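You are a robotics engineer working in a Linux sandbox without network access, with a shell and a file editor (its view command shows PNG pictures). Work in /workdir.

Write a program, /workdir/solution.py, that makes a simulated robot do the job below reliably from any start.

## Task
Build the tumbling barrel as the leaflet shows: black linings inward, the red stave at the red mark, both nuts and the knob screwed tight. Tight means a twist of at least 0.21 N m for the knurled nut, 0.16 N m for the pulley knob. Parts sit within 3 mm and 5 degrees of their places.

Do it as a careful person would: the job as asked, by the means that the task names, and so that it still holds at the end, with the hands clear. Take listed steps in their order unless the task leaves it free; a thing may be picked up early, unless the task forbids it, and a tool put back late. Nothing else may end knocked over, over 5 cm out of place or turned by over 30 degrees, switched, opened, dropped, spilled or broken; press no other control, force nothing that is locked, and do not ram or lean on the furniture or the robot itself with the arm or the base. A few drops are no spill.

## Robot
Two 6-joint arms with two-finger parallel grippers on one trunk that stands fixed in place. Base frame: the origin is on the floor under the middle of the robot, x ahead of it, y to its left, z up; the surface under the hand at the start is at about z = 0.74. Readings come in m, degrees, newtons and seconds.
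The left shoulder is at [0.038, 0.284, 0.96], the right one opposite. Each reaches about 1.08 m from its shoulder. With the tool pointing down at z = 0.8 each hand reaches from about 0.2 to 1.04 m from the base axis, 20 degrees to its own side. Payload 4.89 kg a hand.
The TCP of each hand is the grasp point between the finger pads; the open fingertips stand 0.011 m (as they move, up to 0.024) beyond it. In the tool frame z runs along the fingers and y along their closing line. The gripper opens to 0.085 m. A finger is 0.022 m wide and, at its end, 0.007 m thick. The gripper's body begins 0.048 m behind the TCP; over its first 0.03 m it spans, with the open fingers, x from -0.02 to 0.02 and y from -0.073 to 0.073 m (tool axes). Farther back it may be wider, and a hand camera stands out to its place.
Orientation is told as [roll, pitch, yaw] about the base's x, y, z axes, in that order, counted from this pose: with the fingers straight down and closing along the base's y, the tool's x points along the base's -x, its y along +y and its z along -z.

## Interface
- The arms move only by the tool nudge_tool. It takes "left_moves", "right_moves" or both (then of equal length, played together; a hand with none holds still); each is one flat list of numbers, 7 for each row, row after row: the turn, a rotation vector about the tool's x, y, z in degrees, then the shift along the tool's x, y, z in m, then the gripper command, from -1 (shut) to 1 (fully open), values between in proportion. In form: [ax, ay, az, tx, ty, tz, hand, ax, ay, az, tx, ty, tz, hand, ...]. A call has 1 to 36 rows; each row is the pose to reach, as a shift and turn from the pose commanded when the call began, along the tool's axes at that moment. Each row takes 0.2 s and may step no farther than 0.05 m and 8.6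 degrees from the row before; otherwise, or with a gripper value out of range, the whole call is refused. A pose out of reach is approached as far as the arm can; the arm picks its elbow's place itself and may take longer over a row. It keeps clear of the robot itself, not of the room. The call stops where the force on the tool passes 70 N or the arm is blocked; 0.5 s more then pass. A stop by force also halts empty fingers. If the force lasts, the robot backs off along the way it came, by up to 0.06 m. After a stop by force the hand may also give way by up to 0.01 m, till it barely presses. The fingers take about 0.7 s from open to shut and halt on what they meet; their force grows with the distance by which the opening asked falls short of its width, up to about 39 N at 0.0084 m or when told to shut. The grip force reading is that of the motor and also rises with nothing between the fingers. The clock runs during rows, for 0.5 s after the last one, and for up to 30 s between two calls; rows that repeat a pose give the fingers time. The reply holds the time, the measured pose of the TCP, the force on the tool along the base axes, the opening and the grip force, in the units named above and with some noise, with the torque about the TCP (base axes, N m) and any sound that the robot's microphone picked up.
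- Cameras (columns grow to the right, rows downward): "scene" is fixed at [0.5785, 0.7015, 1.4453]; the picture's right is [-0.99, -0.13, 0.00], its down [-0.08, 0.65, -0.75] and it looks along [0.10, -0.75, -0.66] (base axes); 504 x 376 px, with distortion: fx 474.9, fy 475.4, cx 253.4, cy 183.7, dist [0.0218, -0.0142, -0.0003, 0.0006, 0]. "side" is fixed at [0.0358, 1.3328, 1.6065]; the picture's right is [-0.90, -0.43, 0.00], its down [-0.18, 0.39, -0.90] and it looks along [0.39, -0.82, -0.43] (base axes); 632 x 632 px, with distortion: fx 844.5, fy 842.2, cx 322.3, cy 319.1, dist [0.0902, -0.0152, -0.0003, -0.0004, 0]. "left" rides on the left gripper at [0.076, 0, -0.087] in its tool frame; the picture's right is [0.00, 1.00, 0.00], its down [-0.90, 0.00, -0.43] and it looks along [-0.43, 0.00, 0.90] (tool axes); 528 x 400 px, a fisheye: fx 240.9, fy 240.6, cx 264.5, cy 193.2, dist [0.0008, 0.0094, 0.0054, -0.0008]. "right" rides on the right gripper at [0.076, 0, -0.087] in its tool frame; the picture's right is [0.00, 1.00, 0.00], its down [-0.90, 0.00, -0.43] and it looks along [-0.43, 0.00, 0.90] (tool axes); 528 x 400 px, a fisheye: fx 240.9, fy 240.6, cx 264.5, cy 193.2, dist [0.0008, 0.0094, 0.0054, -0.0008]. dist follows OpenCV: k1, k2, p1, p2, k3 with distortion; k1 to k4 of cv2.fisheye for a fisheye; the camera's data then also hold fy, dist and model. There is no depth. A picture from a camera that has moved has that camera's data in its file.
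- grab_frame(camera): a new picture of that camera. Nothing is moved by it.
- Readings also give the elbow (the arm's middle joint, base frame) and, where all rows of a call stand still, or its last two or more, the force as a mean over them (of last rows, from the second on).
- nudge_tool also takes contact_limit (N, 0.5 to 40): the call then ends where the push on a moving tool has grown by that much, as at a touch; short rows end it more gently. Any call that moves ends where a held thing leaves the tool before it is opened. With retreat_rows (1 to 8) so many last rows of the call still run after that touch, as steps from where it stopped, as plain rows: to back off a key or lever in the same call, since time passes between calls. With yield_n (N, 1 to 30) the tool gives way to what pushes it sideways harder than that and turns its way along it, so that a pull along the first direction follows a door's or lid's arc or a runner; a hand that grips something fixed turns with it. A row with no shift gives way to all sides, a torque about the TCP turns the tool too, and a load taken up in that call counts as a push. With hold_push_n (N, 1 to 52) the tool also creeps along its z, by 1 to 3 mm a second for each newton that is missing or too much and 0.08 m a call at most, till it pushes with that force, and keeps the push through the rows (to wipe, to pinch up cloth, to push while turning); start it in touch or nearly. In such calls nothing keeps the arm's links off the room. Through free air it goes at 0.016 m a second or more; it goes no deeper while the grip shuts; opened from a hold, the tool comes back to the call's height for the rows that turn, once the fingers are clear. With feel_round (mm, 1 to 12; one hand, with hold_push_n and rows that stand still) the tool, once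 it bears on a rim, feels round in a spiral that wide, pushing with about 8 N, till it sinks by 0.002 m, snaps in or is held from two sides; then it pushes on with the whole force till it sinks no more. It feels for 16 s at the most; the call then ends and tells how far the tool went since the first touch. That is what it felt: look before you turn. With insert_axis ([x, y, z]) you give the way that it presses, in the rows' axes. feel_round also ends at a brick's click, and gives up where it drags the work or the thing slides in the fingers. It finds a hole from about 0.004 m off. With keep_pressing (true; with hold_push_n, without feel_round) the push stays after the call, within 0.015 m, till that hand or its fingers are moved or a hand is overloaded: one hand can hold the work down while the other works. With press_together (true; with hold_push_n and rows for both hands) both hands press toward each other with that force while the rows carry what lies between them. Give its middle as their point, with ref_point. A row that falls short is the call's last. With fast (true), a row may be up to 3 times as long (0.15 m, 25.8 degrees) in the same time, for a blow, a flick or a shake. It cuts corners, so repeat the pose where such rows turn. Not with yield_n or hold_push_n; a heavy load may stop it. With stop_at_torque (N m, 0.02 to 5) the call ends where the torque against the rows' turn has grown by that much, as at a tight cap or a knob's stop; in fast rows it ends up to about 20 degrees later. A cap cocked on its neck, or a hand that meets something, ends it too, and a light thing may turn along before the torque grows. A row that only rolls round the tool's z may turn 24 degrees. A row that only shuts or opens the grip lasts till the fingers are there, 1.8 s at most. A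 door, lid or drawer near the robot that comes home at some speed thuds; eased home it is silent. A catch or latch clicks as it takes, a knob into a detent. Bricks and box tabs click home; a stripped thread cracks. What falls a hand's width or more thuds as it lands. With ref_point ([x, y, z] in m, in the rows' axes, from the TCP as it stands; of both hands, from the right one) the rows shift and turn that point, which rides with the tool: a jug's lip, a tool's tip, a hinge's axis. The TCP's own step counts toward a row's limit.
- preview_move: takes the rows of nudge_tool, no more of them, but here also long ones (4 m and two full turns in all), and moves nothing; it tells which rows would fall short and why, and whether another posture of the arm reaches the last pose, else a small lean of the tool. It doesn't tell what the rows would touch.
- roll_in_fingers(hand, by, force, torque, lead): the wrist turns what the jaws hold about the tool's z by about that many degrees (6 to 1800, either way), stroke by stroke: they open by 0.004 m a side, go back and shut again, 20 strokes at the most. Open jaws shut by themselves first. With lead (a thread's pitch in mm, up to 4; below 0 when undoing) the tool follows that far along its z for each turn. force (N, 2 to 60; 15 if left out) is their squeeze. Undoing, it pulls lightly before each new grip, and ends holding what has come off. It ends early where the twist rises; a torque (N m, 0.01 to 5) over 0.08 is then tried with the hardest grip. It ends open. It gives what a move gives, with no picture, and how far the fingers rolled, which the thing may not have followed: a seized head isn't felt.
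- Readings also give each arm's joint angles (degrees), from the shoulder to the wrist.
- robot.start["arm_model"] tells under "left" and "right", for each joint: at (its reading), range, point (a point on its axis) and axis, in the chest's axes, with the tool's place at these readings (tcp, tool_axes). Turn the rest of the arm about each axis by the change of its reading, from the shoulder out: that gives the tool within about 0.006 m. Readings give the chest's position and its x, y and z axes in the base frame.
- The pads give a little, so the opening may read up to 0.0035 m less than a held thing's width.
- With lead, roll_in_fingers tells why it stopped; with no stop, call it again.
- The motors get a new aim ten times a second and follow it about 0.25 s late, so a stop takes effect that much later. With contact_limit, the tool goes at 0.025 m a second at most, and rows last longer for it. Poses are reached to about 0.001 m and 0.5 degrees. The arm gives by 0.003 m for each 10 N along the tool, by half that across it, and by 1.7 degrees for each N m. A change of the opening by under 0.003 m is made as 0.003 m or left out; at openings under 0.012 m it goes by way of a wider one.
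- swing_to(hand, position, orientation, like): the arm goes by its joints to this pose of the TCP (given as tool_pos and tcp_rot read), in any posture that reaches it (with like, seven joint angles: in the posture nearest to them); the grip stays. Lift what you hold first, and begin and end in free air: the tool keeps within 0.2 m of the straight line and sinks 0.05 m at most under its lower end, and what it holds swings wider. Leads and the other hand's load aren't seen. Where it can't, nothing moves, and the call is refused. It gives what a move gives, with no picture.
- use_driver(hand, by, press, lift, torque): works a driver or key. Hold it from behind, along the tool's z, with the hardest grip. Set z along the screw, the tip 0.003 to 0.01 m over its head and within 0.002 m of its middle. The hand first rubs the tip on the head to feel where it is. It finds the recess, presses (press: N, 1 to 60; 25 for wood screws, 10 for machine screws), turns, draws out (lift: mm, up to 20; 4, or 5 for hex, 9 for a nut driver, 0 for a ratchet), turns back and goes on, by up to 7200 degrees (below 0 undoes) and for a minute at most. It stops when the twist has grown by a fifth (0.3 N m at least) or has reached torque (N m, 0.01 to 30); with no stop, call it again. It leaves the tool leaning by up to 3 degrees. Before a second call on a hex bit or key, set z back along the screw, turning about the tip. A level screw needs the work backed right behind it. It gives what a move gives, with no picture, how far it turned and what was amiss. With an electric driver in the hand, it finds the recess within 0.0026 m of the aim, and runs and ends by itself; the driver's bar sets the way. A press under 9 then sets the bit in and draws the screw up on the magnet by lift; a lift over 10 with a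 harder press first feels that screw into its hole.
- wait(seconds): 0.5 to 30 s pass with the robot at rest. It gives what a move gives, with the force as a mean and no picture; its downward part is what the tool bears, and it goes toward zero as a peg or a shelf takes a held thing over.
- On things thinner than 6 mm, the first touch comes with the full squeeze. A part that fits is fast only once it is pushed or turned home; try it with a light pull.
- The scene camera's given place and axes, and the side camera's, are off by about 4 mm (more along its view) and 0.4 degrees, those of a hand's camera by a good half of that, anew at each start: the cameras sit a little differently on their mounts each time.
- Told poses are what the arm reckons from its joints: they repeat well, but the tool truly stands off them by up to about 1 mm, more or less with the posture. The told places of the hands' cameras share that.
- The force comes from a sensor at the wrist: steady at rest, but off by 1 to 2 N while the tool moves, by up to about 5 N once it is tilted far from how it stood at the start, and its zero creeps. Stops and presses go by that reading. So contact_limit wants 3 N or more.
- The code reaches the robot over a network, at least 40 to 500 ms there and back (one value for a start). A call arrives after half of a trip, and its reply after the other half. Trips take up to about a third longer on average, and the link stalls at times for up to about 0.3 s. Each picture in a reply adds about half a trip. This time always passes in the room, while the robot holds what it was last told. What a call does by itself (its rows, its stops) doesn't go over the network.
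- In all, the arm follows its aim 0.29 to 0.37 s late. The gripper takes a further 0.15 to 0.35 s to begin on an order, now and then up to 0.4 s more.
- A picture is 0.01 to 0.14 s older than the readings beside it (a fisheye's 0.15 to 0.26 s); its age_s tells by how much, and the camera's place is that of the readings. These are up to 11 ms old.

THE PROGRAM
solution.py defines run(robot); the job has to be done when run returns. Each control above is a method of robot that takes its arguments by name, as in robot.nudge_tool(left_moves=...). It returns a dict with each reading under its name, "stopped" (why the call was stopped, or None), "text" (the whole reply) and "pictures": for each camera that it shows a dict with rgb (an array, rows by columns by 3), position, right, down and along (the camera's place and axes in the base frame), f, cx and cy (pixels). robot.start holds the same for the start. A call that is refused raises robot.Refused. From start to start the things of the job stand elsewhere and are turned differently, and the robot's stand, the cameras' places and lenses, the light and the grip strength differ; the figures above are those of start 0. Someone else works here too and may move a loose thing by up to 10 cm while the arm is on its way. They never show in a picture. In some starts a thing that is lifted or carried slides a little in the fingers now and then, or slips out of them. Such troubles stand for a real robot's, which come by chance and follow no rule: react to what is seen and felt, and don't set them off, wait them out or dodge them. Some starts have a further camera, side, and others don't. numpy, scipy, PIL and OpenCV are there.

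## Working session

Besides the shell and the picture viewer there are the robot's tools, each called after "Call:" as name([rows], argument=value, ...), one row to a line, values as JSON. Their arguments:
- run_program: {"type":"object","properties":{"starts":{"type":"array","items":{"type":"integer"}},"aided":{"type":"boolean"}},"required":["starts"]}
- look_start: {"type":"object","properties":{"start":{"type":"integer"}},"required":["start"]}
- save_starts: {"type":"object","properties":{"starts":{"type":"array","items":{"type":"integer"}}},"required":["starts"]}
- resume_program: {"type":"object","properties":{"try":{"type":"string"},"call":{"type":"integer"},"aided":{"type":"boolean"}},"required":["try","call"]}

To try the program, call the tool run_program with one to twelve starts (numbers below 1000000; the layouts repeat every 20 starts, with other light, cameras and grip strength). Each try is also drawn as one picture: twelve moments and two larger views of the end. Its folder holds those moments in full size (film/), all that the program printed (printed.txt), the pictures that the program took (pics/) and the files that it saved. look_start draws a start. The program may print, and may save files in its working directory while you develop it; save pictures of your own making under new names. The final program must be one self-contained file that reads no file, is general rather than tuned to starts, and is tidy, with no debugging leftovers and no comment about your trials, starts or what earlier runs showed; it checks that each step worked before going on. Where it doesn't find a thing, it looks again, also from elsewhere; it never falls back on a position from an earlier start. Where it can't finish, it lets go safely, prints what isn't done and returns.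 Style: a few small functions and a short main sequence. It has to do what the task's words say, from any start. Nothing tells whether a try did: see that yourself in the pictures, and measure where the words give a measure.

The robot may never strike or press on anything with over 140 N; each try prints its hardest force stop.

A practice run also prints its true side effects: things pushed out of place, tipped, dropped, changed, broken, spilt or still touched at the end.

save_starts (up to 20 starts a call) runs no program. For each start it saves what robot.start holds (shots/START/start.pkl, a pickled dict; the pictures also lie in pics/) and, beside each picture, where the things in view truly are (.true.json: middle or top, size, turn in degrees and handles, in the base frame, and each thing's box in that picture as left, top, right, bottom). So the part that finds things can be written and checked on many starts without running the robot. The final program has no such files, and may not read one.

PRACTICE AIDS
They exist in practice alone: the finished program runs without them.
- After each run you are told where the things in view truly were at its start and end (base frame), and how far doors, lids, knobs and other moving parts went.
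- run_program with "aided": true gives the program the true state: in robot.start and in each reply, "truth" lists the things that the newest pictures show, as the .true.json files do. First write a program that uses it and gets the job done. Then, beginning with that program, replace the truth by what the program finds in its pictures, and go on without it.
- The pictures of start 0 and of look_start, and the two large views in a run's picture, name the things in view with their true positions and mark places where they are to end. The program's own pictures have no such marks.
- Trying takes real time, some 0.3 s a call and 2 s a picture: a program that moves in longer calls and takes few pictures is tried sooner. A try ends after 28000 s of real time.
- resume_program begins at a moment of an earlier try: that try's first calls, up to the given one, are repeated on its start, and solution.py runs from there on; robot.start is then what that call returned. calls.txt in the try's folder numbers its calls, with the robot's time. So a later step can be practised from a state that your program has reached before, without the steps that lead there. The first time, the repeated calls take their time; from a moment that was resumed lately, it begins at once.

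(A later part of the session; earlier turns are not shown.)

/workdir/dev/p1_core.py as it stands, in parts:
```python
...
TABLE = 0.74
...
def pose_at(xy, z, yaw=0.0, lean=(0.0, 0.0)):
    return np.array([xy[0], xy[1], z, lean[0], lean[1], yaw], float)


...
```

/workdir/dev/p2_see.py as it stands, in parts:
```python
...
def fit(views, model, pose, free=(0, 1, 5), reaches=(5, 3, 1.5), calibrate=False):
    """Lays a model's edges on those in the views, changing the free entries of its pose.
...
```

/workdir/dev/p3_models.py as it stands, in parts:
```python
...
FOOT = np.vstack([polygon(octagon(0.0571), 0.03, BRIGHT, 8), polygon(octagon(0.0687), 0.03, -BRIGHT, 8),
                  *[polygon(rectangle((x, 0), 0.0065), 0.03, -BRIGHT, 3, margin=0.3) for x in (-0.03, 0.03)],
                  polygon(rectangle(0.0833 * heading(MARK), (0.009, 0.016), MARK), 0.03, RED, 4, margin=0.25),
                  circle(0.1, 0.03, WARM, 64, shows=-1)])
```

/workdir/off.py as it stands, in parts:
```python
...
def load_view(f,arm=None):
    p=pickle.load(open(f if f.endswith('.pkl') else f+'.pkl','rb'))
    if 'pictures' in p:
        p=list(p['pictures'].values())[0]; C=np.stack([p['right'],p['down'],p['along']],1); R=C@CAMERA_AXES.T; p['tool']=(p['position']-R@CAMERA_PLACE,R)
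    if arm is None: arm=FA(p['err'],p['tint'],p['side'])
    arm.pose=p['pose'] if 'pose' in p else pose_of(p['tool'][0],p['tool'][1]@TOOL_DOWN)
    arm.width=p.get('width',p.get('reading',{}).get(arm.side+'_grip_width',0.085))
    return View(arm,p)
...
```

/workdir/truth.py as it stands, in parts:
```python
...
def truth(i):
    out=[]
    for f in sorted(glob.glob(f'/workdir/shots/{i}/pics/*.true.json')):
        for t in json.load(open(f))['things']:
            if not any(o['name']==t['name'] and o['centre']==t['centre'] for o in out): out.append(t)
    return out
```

```bash
cd /workdir && cat dev/p2_see.py dev/p3_models.py dev/dbg.py off.py mont.py truth.py
```

```text
# ---------------------------------------------------------------- pictures

def fingertip(width):
    """How far the fingertips stand beyond the TCP at this opening."""
    return np.interp(width, [0, 0.028, 0.04, 0.055, 0.07, 0.085], [0.0238, 0.0233, 0.0222, 0.0198, 0.016, 0.0106])


class View:
    """A picture from a hand's camera. Colours are scaled so that the table is about (1, 1, 1)."""

    def __init__(self, arm, picture):
        self.arm, self.lens, self.pose = arm, picture, arm.pose
        self.clear = self.free_of_fingers(arm.width)
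        self.rgb = picture["rgb"].astype(np.float32) + 1
        if arm.tint is None:
            arm.tint = self.table_colour()
        self.rgb /= arm.tint
        bare = self.clear & (np.ptp(self.rgb, axis=2) < 0.07 * self.rgb[..., 1]) & (self.rgb[..., 1] > 0.45)
        if bare.sum() > 3000:
            self.rgb /= np.median(self.rgb[bare])

    def camera(self, error=None):
        error = self.arm.camera_error if error is None else error
        axes = tool_axes(self.pose)
        return self.pose[:3] + axes @ (CAMERA_PLACE + error[:3]), axes @ turn(error[3:]) @ CAMERA_AXES

    def project(self, points, error=None):
        place, axes = self.camera(error)
        x, y, z = np.moveaxis((points - place) @ axes, -1, 0)
        radius = np.hypot(x, y) + 1e-12
        angle = np.arctan2(radius, z)
        scale = angle * np.polyval([*self.lens["dist"][::-1], 1], np.minimum(angle, 1.5) ** 2) / radius
        return np.stack([self.lens["cx"] + self.lens["f"] * x * scale,
                         self.lens["cy"] + self.lens["fy"] * y * scale], -1)

    def free_of_fingers(self, width):
        """The pixels that show neither the gripper nor the lens's black corners."""
        mask = np.zeros(self.lens["rgb"].shape[:2], np.uint8)
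        cv2.circle(mask, (round(self.lens["cx"]), round(self.lens["cy"])), 255, 1, -1)
        half, tip = width / 2, fingertip(width)
        pad = [(0.012, y, z) for y in (half - 0.001, half + 0.015) for z in (tip + 0.001, tip - 0.04)]
        link = [(0.02, half - 0.002, tip - 0.038), (0.02, half + 0.032, tip - 0.034),
                (0.02, 0.003, -0.07), (0.02, 0.08, -0.07)]
        body = [(0.022, y, z) for y in (0, 0.06) for z in (-0.046, -0.085)]
        for corners in (pad, link, body):
            for side in (1, -1):
                points = np.vstack([np.multiply(corners, [x, side, 1]) for x in (1, -1)])
                pixels = self.project(points @ tool_axes(self.pose).T + self.pose[:3])
                cv2.fillConvexPoly(mask, cv2.convexHull(pixels.round().astype(np.int32)), 0)
        mask[[0, 1, -2, -1]] = 0
        mask[:, [0, 1, -2, -1]] = 0
        return mask > 0

    def sample(self, pixels):
        """Colours at these pixels, and which of them are in clear view."""
        u, v = pixels.reshape(-1, pixels.shape[-2], 2).astype(np.float32).transpose(2, 0, 1)
        colours = cv2.remap(self.rgb, u, v, cv2.INTER_LINEAR).reshape(*pixels.shape[:-1], 3)
        seen = cv2.remap(self.clear.astype(np.uint8), u, v, cv2.INTER_NEAREST).reshape(pixels.shape[:-1])
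        return colours + 1e-3, seen > 0

    def from_above(self, low, high, z, cell):
        """The level plane at height z as a map: places, colours and what is in clear view."""
        x, y = np.meshgrid(*[np.arange(a, b, cell) for a, b in zip(low, high)], indexing="ij")
        points = np.stack([x, y, np.full_like(x, z)], -1)
        return (points[..., :2], *self.sample(self.project(points)))

    def table_colour(self):
        y = np.clip(self.pose[1], -0.3, 0.2)
        _, colours, seen = self.from_above((0.6, y - 0.28), (0.95, y + 0.28), TABLE, 0.004)
        colours = colours[seen & (colours.min(-1) > 50)]
        hue = np.log(colours[:, ::2] / colours[:, 1:2])
        count, red, blue = np.histogram2d(*hue.T, bins=np.arange(-0.8, 0.8, 0.02))
        i, j = np.unravel_index(ndimage.gaussian_filter(count, 1).argmax(), count.shape)
        return np.median(colours[np.abs(hue - [red[i] + 0.01, blue[j] + 0.01]).max(1) < 0.04], axis=0)


def look(arm):
    arm.rest()
    return View(arm, arm.robot.grab_frame(camera=arm.side)["pictures"][arm.side])


# ---------------------------------------------------------------- fitting outlines

# An edge sample is a row: point, direction, the colour that its left side (seen from
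# above) has more of, and whether it shows only when facing (1) or averted from (-1) the camera.
BRIGHT, WARM, RED, BLUE, ANY = np.array([[0.5, 0.4, 0.1], [1, 0, -1], [1, -1, 0], [-0.7, 0, 0.7], [0, 0, 0]])


def edge(start, end, colour, count, shows=0, margin=0.15):
    start, end = np.array(start, float), np.array(end, float)
    way = (end - start) / np.linalg.norm(end - start)
    return np.array([[*(start + (end - start) * s), *way, *colour, shows]
                     for s in np.linspace(margin, 1 - margin, count)])


def polygon(corners, z, colour, count, shows=0, margin=0.15):
    corners = [(x, y, z) for x, y in corners]
    return np.vstack([edge(a, b, colour, count, shows, margin) for a, b in zip(corners, np.roll(corners, -1, 0))])


def rectangle(middle, half, angle=0.0):
    corners = np.multiply([(1, 1), (-1, 1), (-1, -1), (1, -1)], half)
    return corners @ np.array([heading(angle), heading(angle + 90)]) + middle


def circle(radius, z, colour, count, shows=0, middle=(0, 0)):
    return np.array([[*(middle + radius * heading(a)), z, *heading(a + 90), 0, *colour, shows]
                     for a in np.arange(count) * 360 / count])


def find_edges(view, model, pose, reach, error):
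    """For each sample in view: its row, the pixel of the best edge across it, the way across and the contrast."""
    points, ways = to_world(pose, model[:, :3]), model[:, 3:6] @ spin(pose).T
    facing = np.sum(np.cross(ways, spin(pose)[:, 2]) * (view.camera(error)[0] - points), 1)
    pixels = view.project(points, error)
    along = view.project(points + 1e-4 * ways, error) - pixels
    along /= np.linalg.norm(along, axis=1, keepdims=True)
    across = along[:, ::-1] * [-1, 1]
    steps = np.arange(-reach - 2, reach + 2.01, 0.25)
    grid = pixels[:, None] + steps[:, None] * across[:, None]
    colours, seen = view.sample(np.stack([grid + k * along[:, None] for k in (-1, 0, 1)]))
    slope = -4 * ndimage.gaussian_filter1d(colours.mean(0), 2.4, axis=1, order=1)[:, 7:-7]
    score = np.where(model[:, 6:9].any(1)[:, None], np.einsum("nsc,nc->ns", slope, model[:, 6:9]),
                     np.linalg.norm(slope, axis=2) / 1.7)
    best = score[:, 1:-1].argmax(1) + 1
    before, peak, after = (score[np.arange(len(best)), best + k] for k in (-1, 0, 1))
    offset = steps[7 + best] + 0.125 * np.clip((before - after) / (before - 2 * peak + after - 1e-9), -2, 2)
    rows = np.flatnonzero(seen[1, :, 8:-8].all(1) & (facing * model[:, 9] >= 0))
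    return rows, (pixels + offset[:, None] * across)[rows], across[rows], peak[rows]


def fit(views, model, pose, free=(0, 1, 5), reaches=(5, 3, 1.5), calibrate=False):
    """Lays a model's edges on those in the views, changing the free entries of its pose.

    Returns the pose and the share of the edges in view that then match. With calibrate,
    the mounting error of the camera is solved as well and kept if the match is good.
    """
    state = np.concatenate([pose, views[0].arm.camera_error])
    free = list(free) + list(range(6, 12)) * calibrate
    scale = np.tile([0.001] * 3 + [0.3] * 3, 2)[free]
    start = state[free]

    def misses(change):
        state[free] = start + change * scale
        points = to_world(state[:6], model[:, :3])
        return np.concatenate([np.sum((view.project(points[rows], state[6:]) - pixels) * across, 1) * (contrast > 0.012)
                               for view, (rows, pixels, across, contrast) in zip(views, found)] + [0.02 * change])

    change = np.zeros(len(free))
    for reach in reaches:
        found = [find_edges(view, model, state[:6], reach, state[6:]) for view in views]
        change = least_squares(misses, change, loss="cauchy", f_scale=max(0.3, reach / 6), max_nfev=30).x
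        left = misses(change)[:-len(free)]
    match = np.sum((np.abs(left) < 0.7) & (left != 0)) / max(len(left), 0.3 * len(model) * len(views))
    if calibrate and match > 0.6:
        views[0].arm.camera_error = state[6:].copy()
    return state[:6].copy(), match


# ---------------------------------------------------------------- the parts

FOOT_TOP = TABLE + 0.03
MARK = -67.5
ROD_SPAN = 0.085


def octagon(apothem):
    return [apothem / np.cos(np.pi / 8) * heading(a) for a in range(0, 360, 45)]


FOOT = np.vstack([polygon(octagon(0.0571), 0.03, BRIGHT, 8), polygon(octagon(0.0687), 0.03, -BRIGHT, 8),
                  *[polygon(rectangle((x, 0), 0.0065), 0.03, -BRIGHT, 3, margin=0.3) for x in (-0.03, 0.03)],
                  polygon(rectangle(0.0833 * heading(MARK), (0.009, 0.016), MARK), 0.03, RED, 4, margin=0.25),
                  circle(0.1, 0.03, WARM, 64, shows=-1)])


# ---- development only
import pickle, time
np.set_printoptions(suppress=True,precision=4,linewidth=170)
def truth(robot):
    T=robot.start['truth']
    T=T['things'] if isinstance(T,dict) else T
    return lambda n,k=0: [(np.array(t['centre']),t['yaw']) for t in T if t['name']==n][k]
def show(a,tag='',want=None):
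    e='' if want is None else f'err {np.round((a.pose-want)[:3]*1000,1)} {np.round((a.pose-want)[3:],2)}'
    print(tag,a.side[0],a.reply['t'],np.round(a.pose[:3]*1000,1),np.round(a.pose[3:],1),e,'F',a.force,'T',a.torque,'w',a.width,(a.reply['stopped'] or '')[:75])
def snap(a,name,cam=None):
    cam=cam or a.side
    p=a.robot.grab_frame(camera=cam)['pictures'][cam]
    p['tool']=(a.pose[:3],tool_axes(a.pose)); p['pose']=a.pose; p['width']=a.width; p['err']=a.camera_error; p['tint']=a.tint; p['side']=a.side
    pickle.dump(p,open(name+'.pkl','wb'))
"""offline access to saved views"""
import pickle,glob,sys,os,numpy as np,cv2
from mont import mont
np.set_printoptions(suppress=True,precision=4,linewidth=170)
src=''.join(open(f).read() for f in sorted(glob.glob('/workdir/dev/p[0-9]_*.py')))
exec(compile(src,'sol','exec'),globals())
class FA:
    def __init__(s,err=None,tint=None,side='left'): s.camera_error=np.zeros(6) if err is None else np.array(err,float); s.tint=tint; s.side=side
def start_view(i,side,arm=None):
    s=pickle.load(open(f'/workdir/shots/{i}/start.pkl','rb')); a=arm or FA(side=side)
    a.pose=pose_at(s[side+'_tool_pos'],s[side+'_tool_pos'][2]); a.width=0.085
    return View(a,s['pictures'][side])
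def load_view(f,arm=None):
    p=pickle.load(open(f if f.endswith('.pkl') else f+'.pkl','rb'))
    if 'pictures' in p:
        p=list(p['pictures'].values())[0]; C=np.stack([p['right'],p['down'],p['along']],1); R=C@CAMERA_AXES.T; p['tool']=(p['position']-R@CAMERA_PLACE,R)
    if arm is None: arm=FA(p['err'],p['tint'],p['side'])
    arm.pose=p['pose'] if 'pose' in p else pose_of(p['tool'][0],p['tool'][1]@TOOL_DOWN)
    arm.width=p.get('width',p.get('reading',{}).get(arm.side+'_grip_width',0.085))
    return View(arm,p)
def overlay(v,model,pose,sc=4,pad=12,size=None,dots=True):
    im=np.ascontiguousarray(v.lens['rgb'][:,:,::-1]).copy(); im[~v.clear]=im[~v.clear]*0.8+(40,0,40)
    rows,px,ac,ct=find_edges(v,model,pose,1.5,v.arm.camera_error)
    uv=v.project(to_world(pose,model[:,:3]))
    lo=np.clip(uv.min(0)-pad,0,[520,390]).astype(int); hi=np.clip(uv.max(0)+pad,10,[528,400]).astype(int)
    if size: sc=size/max(hi-lo)
    im=cv2.resize(im[lo[1]:hi[1],lo[0]:hi[0]],None,fx=sc,fy=sc,interpolation=cv2.INTER_CUBIC)
    if dots:
      for r,q,a,c in zip(rows,px,ac,ct):
        ok=abs((uv[r]-q)@a)<0.7 and c>0.012
        cv2.circle(im,tuple(((uv[r]-lo+0.5)*sc*8).astype(int)),10,(0,255,0) if ok else (0,0,255),-1,cv2.LINE_AA,3)
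    return im
def groups(views,parts,pose):
    """mean outward miss of each edge group in mm"""
    out=[]
    for m in parts:
        d=[];cs=[]
        for v in views:
            rows,px,ac,ct=find_edges(v,m,pose,2,v.arm.camera_error)
            P=to_world(pose,m[rows,:3]); n=np.cross(m[rows,3:6],[0,0,1])@spin(pose).T
            k=np.sum((v.project(P+1e-3*n)-v.project(P))*ac,1)
            d+=list((np.sum((px-v.project(P))*ac,1)/k)[ct>0.012]); cs+=list(ct)
        out.append('%.2f±%.2f(c%.2f)'%(np.median(d),np.median(np.abs(d-np.median(d))),np.median(cs)) if d else '-')
    return ' '.join(out)
import sys,pickle,cv2,numpy as np
def load(f):
    if f.endswith('.png'): return cv2.imread(f)
    p=pickle.load(open(f,'rb'))
    return np.ascontiguousarray(p['rgb'][:,:,::-1])
def mont(ims,cols,out):
    h=max(i.shape[0] for i in ims); w=max(i.shape[1] for i in ims)
    ims=[np.pad(i,((0,h-i.shape[0]),(0,w-i.shape[1]),(0,0))) for i in ims]
    while len(ims)%cols: ims.append(np.zeros_like(ims[0]))
    cv2.imwrite(out,np.vstack([np.hstack(ims[i:i+cols]) for i in range(0,len(ims),cols)]))
if __name__=='__main__':
    d=sys.argv[1]; cols=int(sys.argv[2]); sc=float(sys.argv[3]); crop=None; names=sys.argv[4:]
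    if ',' in names[0]: crop=list(map(int,names[0].split(','))); names=names[1:]
    ims=[]
    for n in names:
        im=load(f'{d}/{n}' if '.' in n else f'{d}/{n}.pkl')
        if crop: im=im[crop[1]:crop[3],crop[0]:crop[2]]
        im=cv2.resize(im,None,fx=sc,fy=sc,interpolation=cv2.INTER_CUBIC if sc>1 else cv2.INTER_AREA)
        cv2.putText(im,n,(3,14),0,0.5,(0,255,255),1); ims.append(im)
    mont(ims,cols,'/workdir/v/a.png')
import json,glob
def truth(i):
    out=[]
    for f in sorted(glob.glob(f'/workdir/shots/{i}/pics/*.true.json')):
        for t in json.load(open(f))['things']:
            if not any(o['name']==t['name'] and o['centre']==t['centre'] for o in out): out.append(t)
    return out
```

```bash
cd /workdir && cat dev/e4.py dev/base0.py | head -120; ls runs runs/009_start1; ls start0/pics pics v
```

```text
def run(robot):
    L,R=Arm(robot,'left'),Arm(robot,'right'); c=truth(robot)
    for a in (L,R): View(a,robot.start['pictures'][a.side])
    def shot(a,p,n): a.go(a.within_reach(p)); a.rest(); snap(a,n)
    F=c('barrel foot')[0]
    def calib(a):
        th=bearing(F-a.base)
        for k,(dy,z,off) in enumerate([(-85,0.94,0.03),(0,0.94,0.04),(0,1.02,-0.06),(85,0.94,0.03)]):
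            shot(a,pose_at(F[:2]+off*heading(th+dy),z,th+dy),f'cal{a.side[0]}{k}')
    L.go(pose_at((0.35,0.45),1.06))
    for k,xy in enumerate([(0.55,-0.38),(0.84,-0.35),(0.8,-0.05),(0.55,0.0)]): shot(R,pose_at(xy,1.06),f'sr{k}')
    calib(R)
    R.go(pose_at((0.35,-0.35),1.06))
    for k,xy in enumerate([(0.6,0.22),(0.84,0.2)]): shot(L,pose_at(xy,1.06),f'sl{k}')
    calib(L)
    T=robot.start['truth']; T=T['things'] if isinstance(T,dict) else T
    S=[t for t in T if 'stave' in t['name']]; C=np.mean([t['centre'][:2] for t in S],0); y=S[0]['yaw']-90
    for k,u in enumerate((-0.13,0.13)):
        shot(L,pose_at(C+(u+0.076)*heading(y)*(1 if u<0 else 0.55)+0.02*heading(y+90),0.97,y),f'rack{k}')
import numpy as np, pickle
from scipy.spatial.transform import Rotation as Rot
R0=np.diag([-1.,1.,-1.])
def rpy(r,p,y): return Rot.from_euler('xyz',[r,p,y],degrees=True).as_matrix()@R0
class Bot:
    def __init__(s,robot):
        s.r=robot; s.last=robot.start; s.grip={'left':1.,'right':1.}; s.n=0
        s.cmd={h:s.pose(h) for h in s.grip}
    def pose(s,h): return np.array(s.last[h+'_tool_pos']), rpy(*s.last[h+'_tcp_rot'])
    def show(s,h,tag=''):
        L=s.last
        print(tag,h[0],'t',L['t'],'err',np.round((np.array(L[h+'_tool_pos'])-s.cmd[h][0])*1000,1),L[h+'_tool_pos'],L[h+'_tcp_rot'],'F',L[h+'_ft_force'],'T',L[h+'_torque'],'w',L[h+'_grip_width'],L[h+'_gripper_force'],L['stopped'] or '')
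    def move(s,h,p,R=None,grip=None,step=0.04,hold=0,quiet=True,**kw):
        p0,Ra=s.cmd[h]
        if R is None: R=Ra
        if grip is not None: s.grip[h]=grip
        d=Ra.T@(np.array(p)-p0); w=Rot.from_matrix(Ra.T@R).as_rotvec(degrees=True)
        n=int(max(1,np.ceil(np.linalg.norm(d)/step),np.ceil(np.linalg.norm(w)/8)))
        rows=[]
        for i in list(range(1,n+1))+[n]*hold: rows+=list(w*i/n)+list(d*i/n)+[s.grip[h]]
        s.last=s.r.nudge_tool(**{h+'_moves':[float(x) for x in rows]},**kw)
        s.cmd[h]=(np.array(p,float),R)
        if not quiet or s.last['stopped']: s.show(h,'move')
        if s.last['stopped']: s.cmd[h]=s.pose(h)
        return s.last
    def wait(s,t=0.5): s.last=s.r.wait(seconds=t)
    def snap(s,cam,name):
        s.wait()
        r=s.r.grab_frame(camera=cam)
        p=r['pictures'][cam]
        if cam in s.grip: p['tool']=s.pose(cam); p['cmd']=s.cmd[cam]
        p['reading']={k:v for k,v in s.last.items() if k not in('pictures',)}
        pickle.dump(p,open(f'{name}.pkl','wb'))
        return p
def truth(robot):
    T=robot.start['truth']
    T=T['things'] if isinstance(T,dict) else T
    return lambda n,k=0: [(np.array(t['centre']),t['yaw']) for t in T if t['name']==n][k]
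runs:
002_start15
003_start0
004_start0
005_start0
006_start0
007_start0
008_start0
009_start1
009_start11
009_start13
009_start14
009_start2
009_start4
009_start5
009_start6
009_start7
009_start8

runs/009_start1:
call0.pkl
call1.pkl
call2.pkl
call3.pkl
calls.txt
calr0.pkl
calr1.pkl
calr2.pkl
calr3.pkl
film
film.png
pics
printed.txt
rack0.pkl
rack1.pkl
sl0.pkl
sl1.pkl
solution.py
sr0.pkl
sr1.pkl
sr2.pkl
sr3.pkl
pics:

start0/pics:
000_left.json
000_left.png
000_right.json
000_right.png
000_scene.json
000_scene.png
000_side.json
000_side.png

v:
a.png
b.png
c.png
```

View /workdir/start0/pics/000_scene.png

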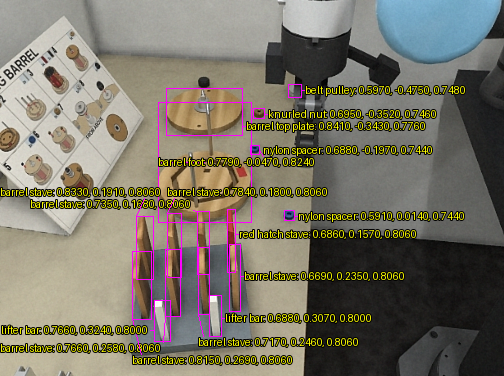

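View /workdir/start0/pics/000_side.png

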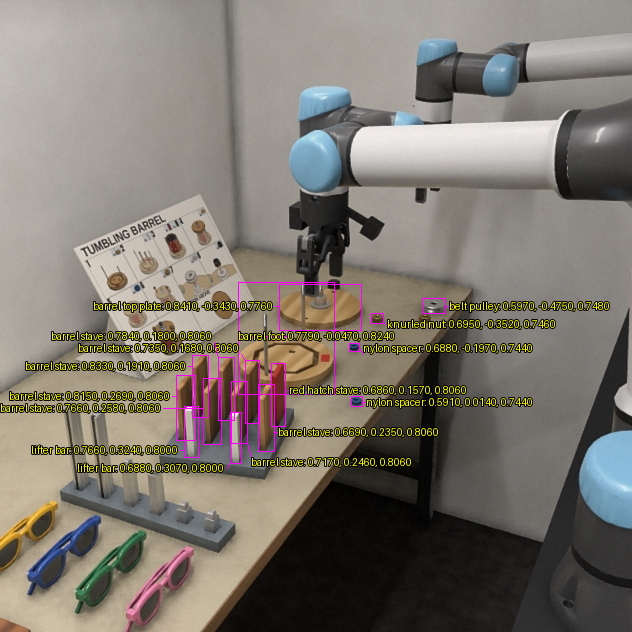

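```bash
cd /workdir && python3 mont.py runs/009_start4 3 1 sr0 sr1 sr2 sr3 sl0 sl1 && cp v/a.png v/b.png && python3 mont.py runs/009_start7 3 1 sr0 sr1 sr2 sr3 sl0 sl1
```

```text
(no output)
```

View /workdir/v/b.png

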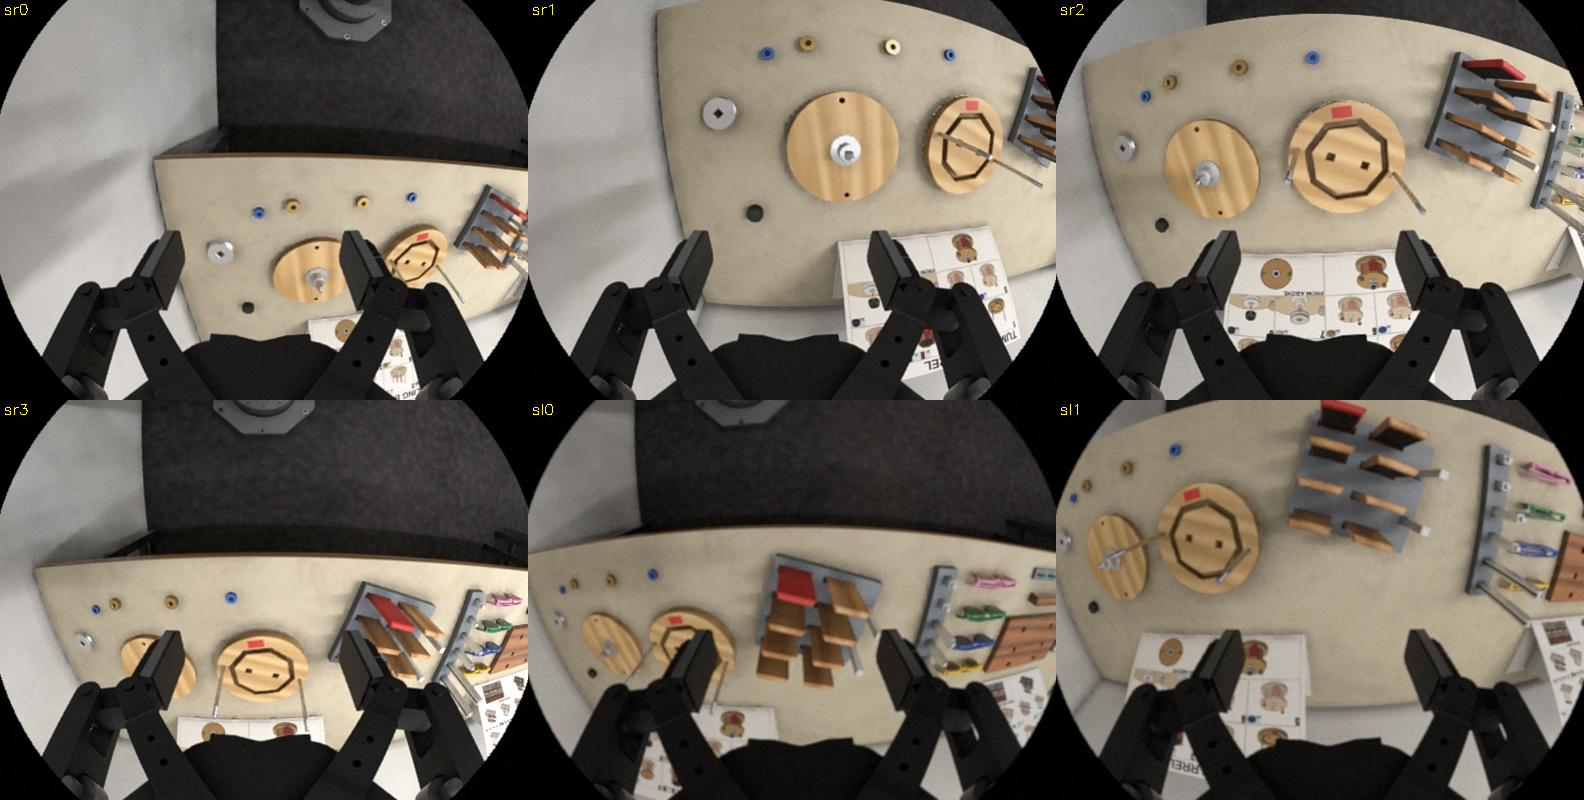

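View /workdir/v/a.png

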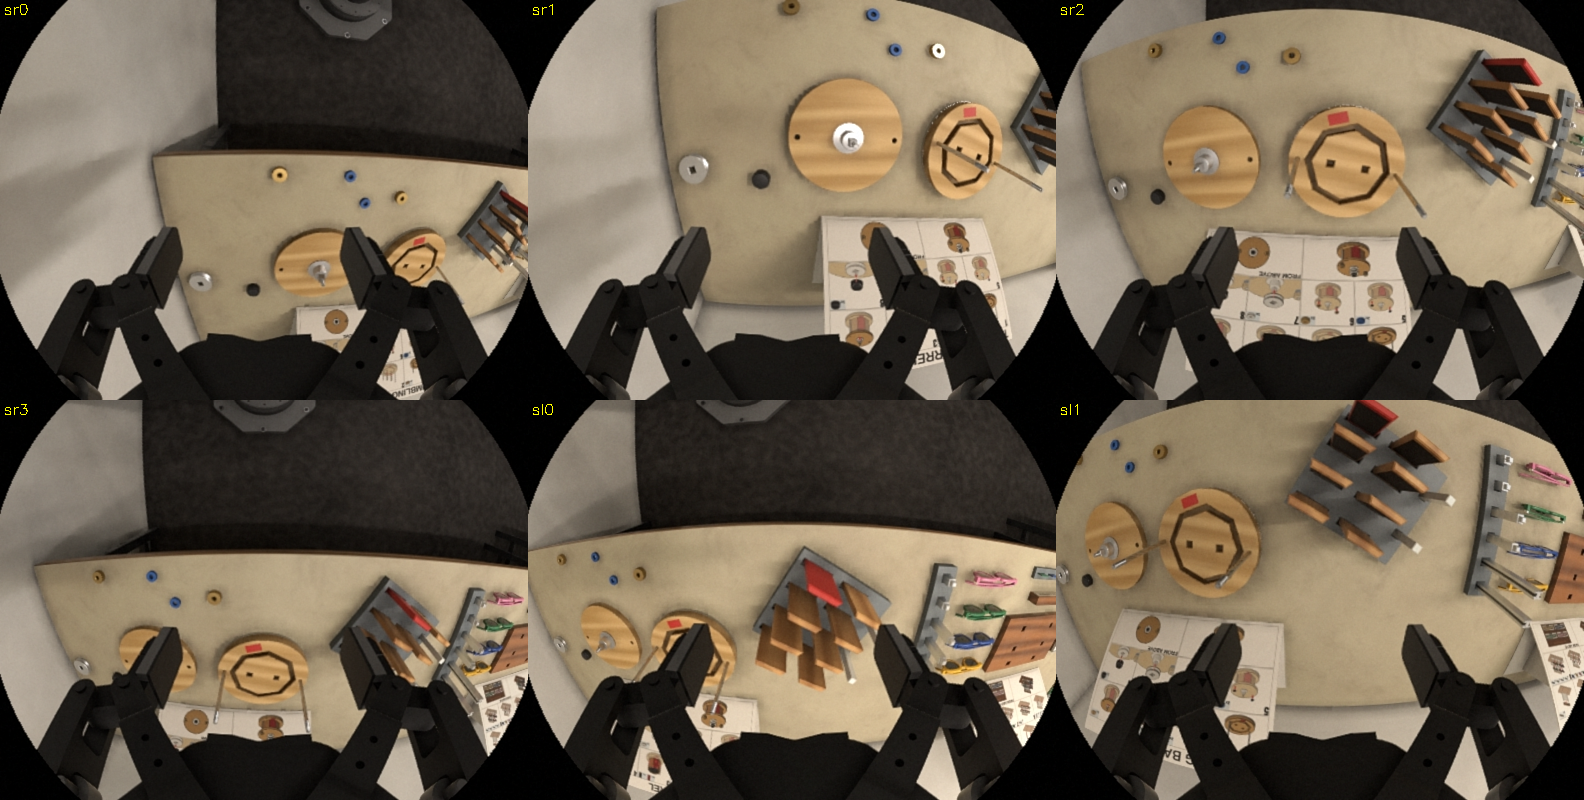

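```bash
cd /workdir && cat > f5.py <<'E'
from truth import truth
import numpy as np
np.set_printoptions(suppress=True,precision=3,linewidth=200)
Lb,Rb=np.array([.06,.42]),np.array([.06,-.42])
for i in range(20):
    T=truth(i); g=lambda n:[t for t in T if n in t['name']]
    F=np.array(g('foot')[0]['centre'][:2]); P=np.array(g('plate')[0]['centre'][:2]); S=np.array([t['centre'][:2] for t in g('stave')])
    sm=[np.array(t['centre'][:2]) for t in T if any(k in t['name'] for k in('nut','spacer','pulley'))]
    print(i,'F',F,'yaw %4.0f'%g('foot')[0]['yaw'],'dL %.2f dR %.2f'%(np.linalg.norm(F-Lb),np.linalg.norm(F-Rb)),'P %.2f'%np.linalg.norm(P-Rb),'S %.2f'%np.linalg.norm(S-Lb,axis=1).max(),'rack',(S.mean(0)-F).round(2),'small',*[(s-F).round(2) for s in sm if np.linalg.norm(s-F)<0.27])
E
python3 f5.py
```

```text
0 F [ 0.779 -0.047] yaw  -89 dL 0.86 dR 0.81 P 0.78 S 0.81 rack [-0.03  0.26] small [-0.19  0.06] [-0.09 -0.15]
1 F [ 0.775 -0.012] yaw   13 dL 0.84 dR 0.82 P 0.80 S 0.80 rack [-0.01  0.26] small [-0.19 -0.08] [-0.18  0.09]
2 F [ 0.585 -0.131] yaw  -86 dL 0.76 dR 0.60 P 0.55 S 0.65 rack [-0.03  0.27] small [-0.14 -0.06] [-0.15  0.05] [-0.12 -0.17]
3 F [ 0.736 -0.005] yaw  -82 dL 0.80 dR 0.79 P 0.72 S 0.81 rack [0.03 0.25] small [-0.19 -0.16] [-0.17  0.11]
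4 F [ 0.845 -0.003] yaw -104 dL 0.89 dR 0.89 P 0.82 S 0.79 rack [-0.09  0.25] small [-0.17 -0.06] [-0.16 -0.18]
5 F [0.607 0.003] yaw  -93 dL 0.69 dR 0.69 P 0.63 S 0.70 rack [0.04 0.24] small [0.16 0.08] [-0.2   0.02] [-0.14 -0.16]
6 F [ 0.709 -0.002] yaw   80 dL 0.77 dR 0.77 P 0.69 S 0.73 rack [-0.02  0.25] small [-0.18  0.18] [-0.17 -0.07]
7 F [ 0.86  -0.002] yaw -100 dL 0.90 dR 0.90 P 0.81 S 0.80 rack [-0.11  0.26] small [-0.17 -0.17] [-0.18 -0.09]
8 F [ 0.779 -0.106] yaw  -86 dL 0.89 dR 0.78 P 0.77 S 0.88 rack [0.02 0.23] small [-0.17  0.18] [-0.22 -0.08]
9 F [ 0.715 -0.054] yaw  -79 dL 0.81 dR 0.75 P 0.68 S 0.72 rack [-0.07  0.23] small
10 F [ 0.724 -0.016] yaw  -84 dL 0.79 dR 0.78 P 0.71 S 0.75 rack [-0.03  0.23] small [-0.18 -0.01] [-0.24  0.06]
11 F [0.616 0.016] yaw  -88 dL 0.69 dR 0.71 P 0.64 S 0.65 rack [-0.01  0.23] small [-0.15  0.08] [-0.14 -0.2 ]
12 F [ 0.767 -0.054] yaw  -86 dL 0.85 dR 0.80 P 0.74 S 0.86 rack [0.03 0.26] small [-0.06 -0.15] [-0.14  0.08] [-0.   -0.16]
13 F [ 0.607 -0.064] yaw  -77 dL 0.73 dR 0.65 P 0.60 S 0.65 rack [-0.02  0.27] small [-0.17 -0.02] [-0.15 -0.22] [-0.11 -0.22]
14 F [ 0.796 -0.078] yaw  -93 dL 0.89 dR 0.81 P 0.78 S 0.88 rack [0.03 0.27] small [-0.11 -0.15] [-0.2   0.01]
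15 F [ 0.753 -0.017] yaw  179 dL 0.82 dR 0.80 P 0.69 S 0.75 rack [-0.05  0.25] small [-0.17  0.04]
16 F [ 0.721 -0.016] yaw  -89 dL 0.79 dR 0.77 P 0.78 S 0.75 rack [-0.02  0.26] small [-0.15 -0.12] [ 0.18 -0.08] [-0.06 -0.14]
17 F [0.729 0.007] yaw  -90 dL 0.79 dR 0.79 P 0.68 S 0.76 rack [-0.01  0.26] small [-0.14 -0.  ]
18 F [ 0.583 -0.002] yaw  -83 dL 0.67 dR 0.67 P 0.63 S 0.72 rack [0.08 0.24] small [-0.14  0.19] [-0.15  0.  ] [-0.07 -0.23]
19 F [ 0.822 -0.025] yaw   84 dL 0.88 dR 0.86 P 0.80 S 0.85 rack [-0.02  0.26] small [-0.16 -0.02] [-0.17  0.07] [-0.13 -0.22]
```

```bash
cd /workdir && cat > f6.py <<'E'
from off import *
from truth import truth
import time
for i in (1,2,4,5,6,7,8,11,13,14):
    t=[t for t in truth(i) if 'foot' in t['name']][0]; F=pose_at(t['centre'],TABLE,t['yaw'])
    for s in 'lr':
        a=None; vs=[]
        for k in range(4):
            v=load_view(f'runs/009_start{i}/cal{s}{k}',a); a=v.arm; vs.append(v)
        t0=time.time()
        p,m=fit(vs,FOOT,F,reaches=(14,9,5,3,1.5,1.5),calibrate=True); e=a.camera_error.copy(); dt=time.time()-t0
        singles=[(fit([v],FOOT,p)[0]-p)[[0,1,5]]*[1000,1000,1] for v in vs]
        a.camera_error=np.zeros(6)
        p3,m3=fit([vs[0],vs[2],vs[3]],FOOT,F,reaches=(14,9,5,3,1.5,1.5),calibrate=True)
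        print(i,s,'m %.2f'%m,((p-F)[[0,1,5]]*[1000,1000,1]).round(1),(e*[1000,1000,1000,1,1,1]).round(2),'3v',((p3-p)[:2]*1000).round(2),((a.camera_error-e)*[1000,1000,1000,1,1,1]).round(1),'single',np.abs(singles).max(0).round(2),'%.1fs'%dt)
E
python3 f6.py
```

```text
1 l m 0.94 [0.  0.1 0.4] [ 3.72 -0.9  -5.9   0.07 -0.05 -0.06] 3v [-0.    0.04] [-0.   0.7  0.1  0.2 -0.  -0.2] single [0.09 0.12 0.23] 0.1s
1 r m 0.92 [-1.   1.   0.4] [ 1.88 -0.79 -1.88 -0.17 -0.42 -0.16] 3v [0.04 0.05] [ 0.2  0.1 -0.1  0.1 -0.  -0.1] single [0.17 0.15 0.08] 0.1s
2 l m 0.94 [ 0.7 -0.1  0.1] [ 1.15 -1.32 -2.89 -0.14 -0.25 -0.17] 3v [0.01 0.13] [-0.4  0.3 -0.1  0.1  0.1 -0.2] single [0.13 0.21 0.27] 0.1s
2 r m 0.96 [-0.2 -0.1  0.4] [-2.25 -0.65 -0.46 -0.18 -0.3  -0.38] 3v [ 0.01 -0.05] [-0.2  0.4 -0.1  0.1  0.   0. ] single [0.09 0.1  0.2 ] 0.2s
4 l m 0.95 [-0.2  0.2  0.2] [-0.8  -2.91  0.54 -0.23 -0.23  0.04] 3v [0.01 0.02] [ 0.   1.2  0.   0.3 -0.  -0.3] single [0.06 0.08 0.09] 0.1s
4 r m 0.96 [-0.6  1.2  0.1] [ 1.3   0.35 -3.55 -0.44 -0.04 -0.  ] 3v [-0.02  0.01] [-0.1  0.7 -0.2  0.2  0.  -0.1] single [0.03 0.04 0.31] 0.1s
5 l m 0.97 [ 1.6 -0.3 -0.2] [ 3.48 -0.28 -1.73  0.   -0.16 -0.  ] 3v [-0.08 -0.06] [-0.  -0.2  0.1 -0.1 -0.   0.2] single [0.17 0.15 0.17] 0.2s
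5 r m 0.97 [ 0.2 -0.  -0.6] [-1.5   0.26 -5.72 -0.34  0.03  0.05] 3v [-0.01  0.08] [ 0.2  0.7  0.   0.2 -0.  -0.3] single [0.08 0.13 0.13] 0.1s
6 l m 0.96 [ 0.6  0.1 -0.7] [ 0.46 -2.1   0.18 -0.15 -0.3   0.45] 3v [ 0.11 -0.01] [ 0.5  1.2  0.   0.3 -0.1 -0.3] single [0.28 0.13 0.18] 0.1s
6 r m 0.97 [-0.1 -0.1 -0.3] [-0.84 -0.92 -5.   -0.44 -0.04 -0.1 ] 3v [-0.07 -0.02] [-0.3  0.7  0.1  0.2  0.  -0.2] single [0.15 0.1  0.23] 0.1s
7 l m 0.94 [-0.3  0.4  0.3] [-3.05 -2.11  0.44 -0.24 -0.52 -0.17] 3v [0.05 0.03] [ 0.2  0.7 -0.1  0.2 -0.  -0.2] single [0.08 0.05 0.13] 0.1s
7 r m 0.95 [-0.4  1.  -0. ] [-1.28  1.5  -1.23 -0.29 -0.31  0.22] 3v [-0.02  0.05] [-0.1  0.9 -0.1  0.2  0.  -0.2] single [0.05 0.07 0.27] 0.2s
8 l m 0.90 [-0.6  0.5  0. ] [-1.15 -2.24 -2.74 -0.28 -0.16  0.23] 3v [-0.02  0.02] [-0.1  0.8 -0.   0.2  0.  -0.2] single [0.05 0.03 0.19] 0.1s
8 r m 0.92 [ 0.1 -0.2  0.3] [-2.05 -2.76  0.83 -0.11 -0.21 -0.05] 3v [-0.01  0.04] [ 0.   0.1  0.1  0.  -0.  -0.1] single [0.05 0.07 0.08] 0.1s
11 l m 0.93 [-1.3  1.  -0.4] [ 0.52  0.47 -0.01 -0.02 -0.06 -0.07] 3v [-0.01  0.02] [-0.1  0.1  0.1  0.   0.  -0.1] single [0.05 0.05 0.15] 0.1s
11 r m 0.92 [-0.2  0.5 -0.3] [ 1.7  -0.25  3.3  -0.04 -0.56  0.12] 3v [-0.02  0.07] [ 0.2  0.5  0.1  0.2 -0.  -0.3] single [0.12 0.16 0.13] 0.2s
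13 l m 0.99 [ 0.2 -0.3 -0.2] [-0.06  2.13 -2.43 -0.54 -0.33  0.2 ] 3v [ 0.02 -0.03] [ 0.3  0.6  0.2  0.1 -0.1 -0.1] single [0.09 0.09 0.2 ] 0.1s
13 r m 0.95 [ 1.1 -0.6 -0.6] [-3.61 -0.14  3.12 -0.14 -0.32 -0.17] 3v [ 0.09 -0.01] [ 0.3  0.2  0.1  0.  -0.1  0.1] single [0.2  0.1  0.15] 0.1s
14 l m 0.94 [-0.2 -0.2  0.2] [-1.98 -1.67  0.37 -0.22 -0.28  0.17] 3v [ 0.02 -0.  ] [ 0.1  0.1 -0.   0.  -0.  -0. ] single [0.06 0.06 0.2 ] 0.2s
14 r m 0.89 [ 0.3 -0.2  0.1] [-0.55 -0.21 -2.94 -0.41 -0.19 -0.01] 3v [0.06 0.01] [ 0.2  0.4  0.1  0.1 -0.  -0. ] single [0.12 0.05 0.09] 0.2s
```

```bash
cd /workdir && cat dev/e3.py | head -50; python3 mont.py runs/007_start0 4 0.8 g0 g1 g2 g3 side0 side1 side2 side3 && cp v/a.png v/b.png && python3 mont.py runs/009_start11 2 1.4 rack0 rack1
```

```text
def run(robot):
    b=Bot(robot)
    p=np.array([0.7,0.0,0.95]); b.move('left',p,hold=3)
    def rep(tag,out): print(tag,' '.join(out))
    for ax in range(3):
        out=[]
        for i in list(range(12))+list(range(12,2,-1)):
            q=p.copy(); q[ax]+=0.0002*i; b.move('left',q); out.append('%.1f'%((b.last['left_tool_pos'][ax]-p[ax])*1000))
        rep(f'ax{ax}',out)
    for ax in (0,2):
        out=[]
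        for i in list(range(12))+list(range(12,2,-1)):
            a=[0,0,0]; a[ax]=0.1*i; b.move('left',p,rpy(*a)); out.append('%.1f'%(b.last['left_tcp_rot'][ax]))
        rep(f'rot{ax}',out)
    rng=np.random.default_rng(1)
    for i in range(6):
        q=p+rng.uniform(-.05,.05,3); y=round(rng.uniform(-90,90))
        b.move('left',q+[0,0,0.008],rpy(0,0,y)); b.show('left',f'far {y}')
        b.move('left',q+[0,0,0.008],rpy(0,0,y)); b.show('left',' same')
        b.move('left',q+[0,0,0.004],rpy(0,0,y)); b.show('left',' near')
        b.move('left',q,rpy(0,0,y),hold=2); b.show('left',' near')
```

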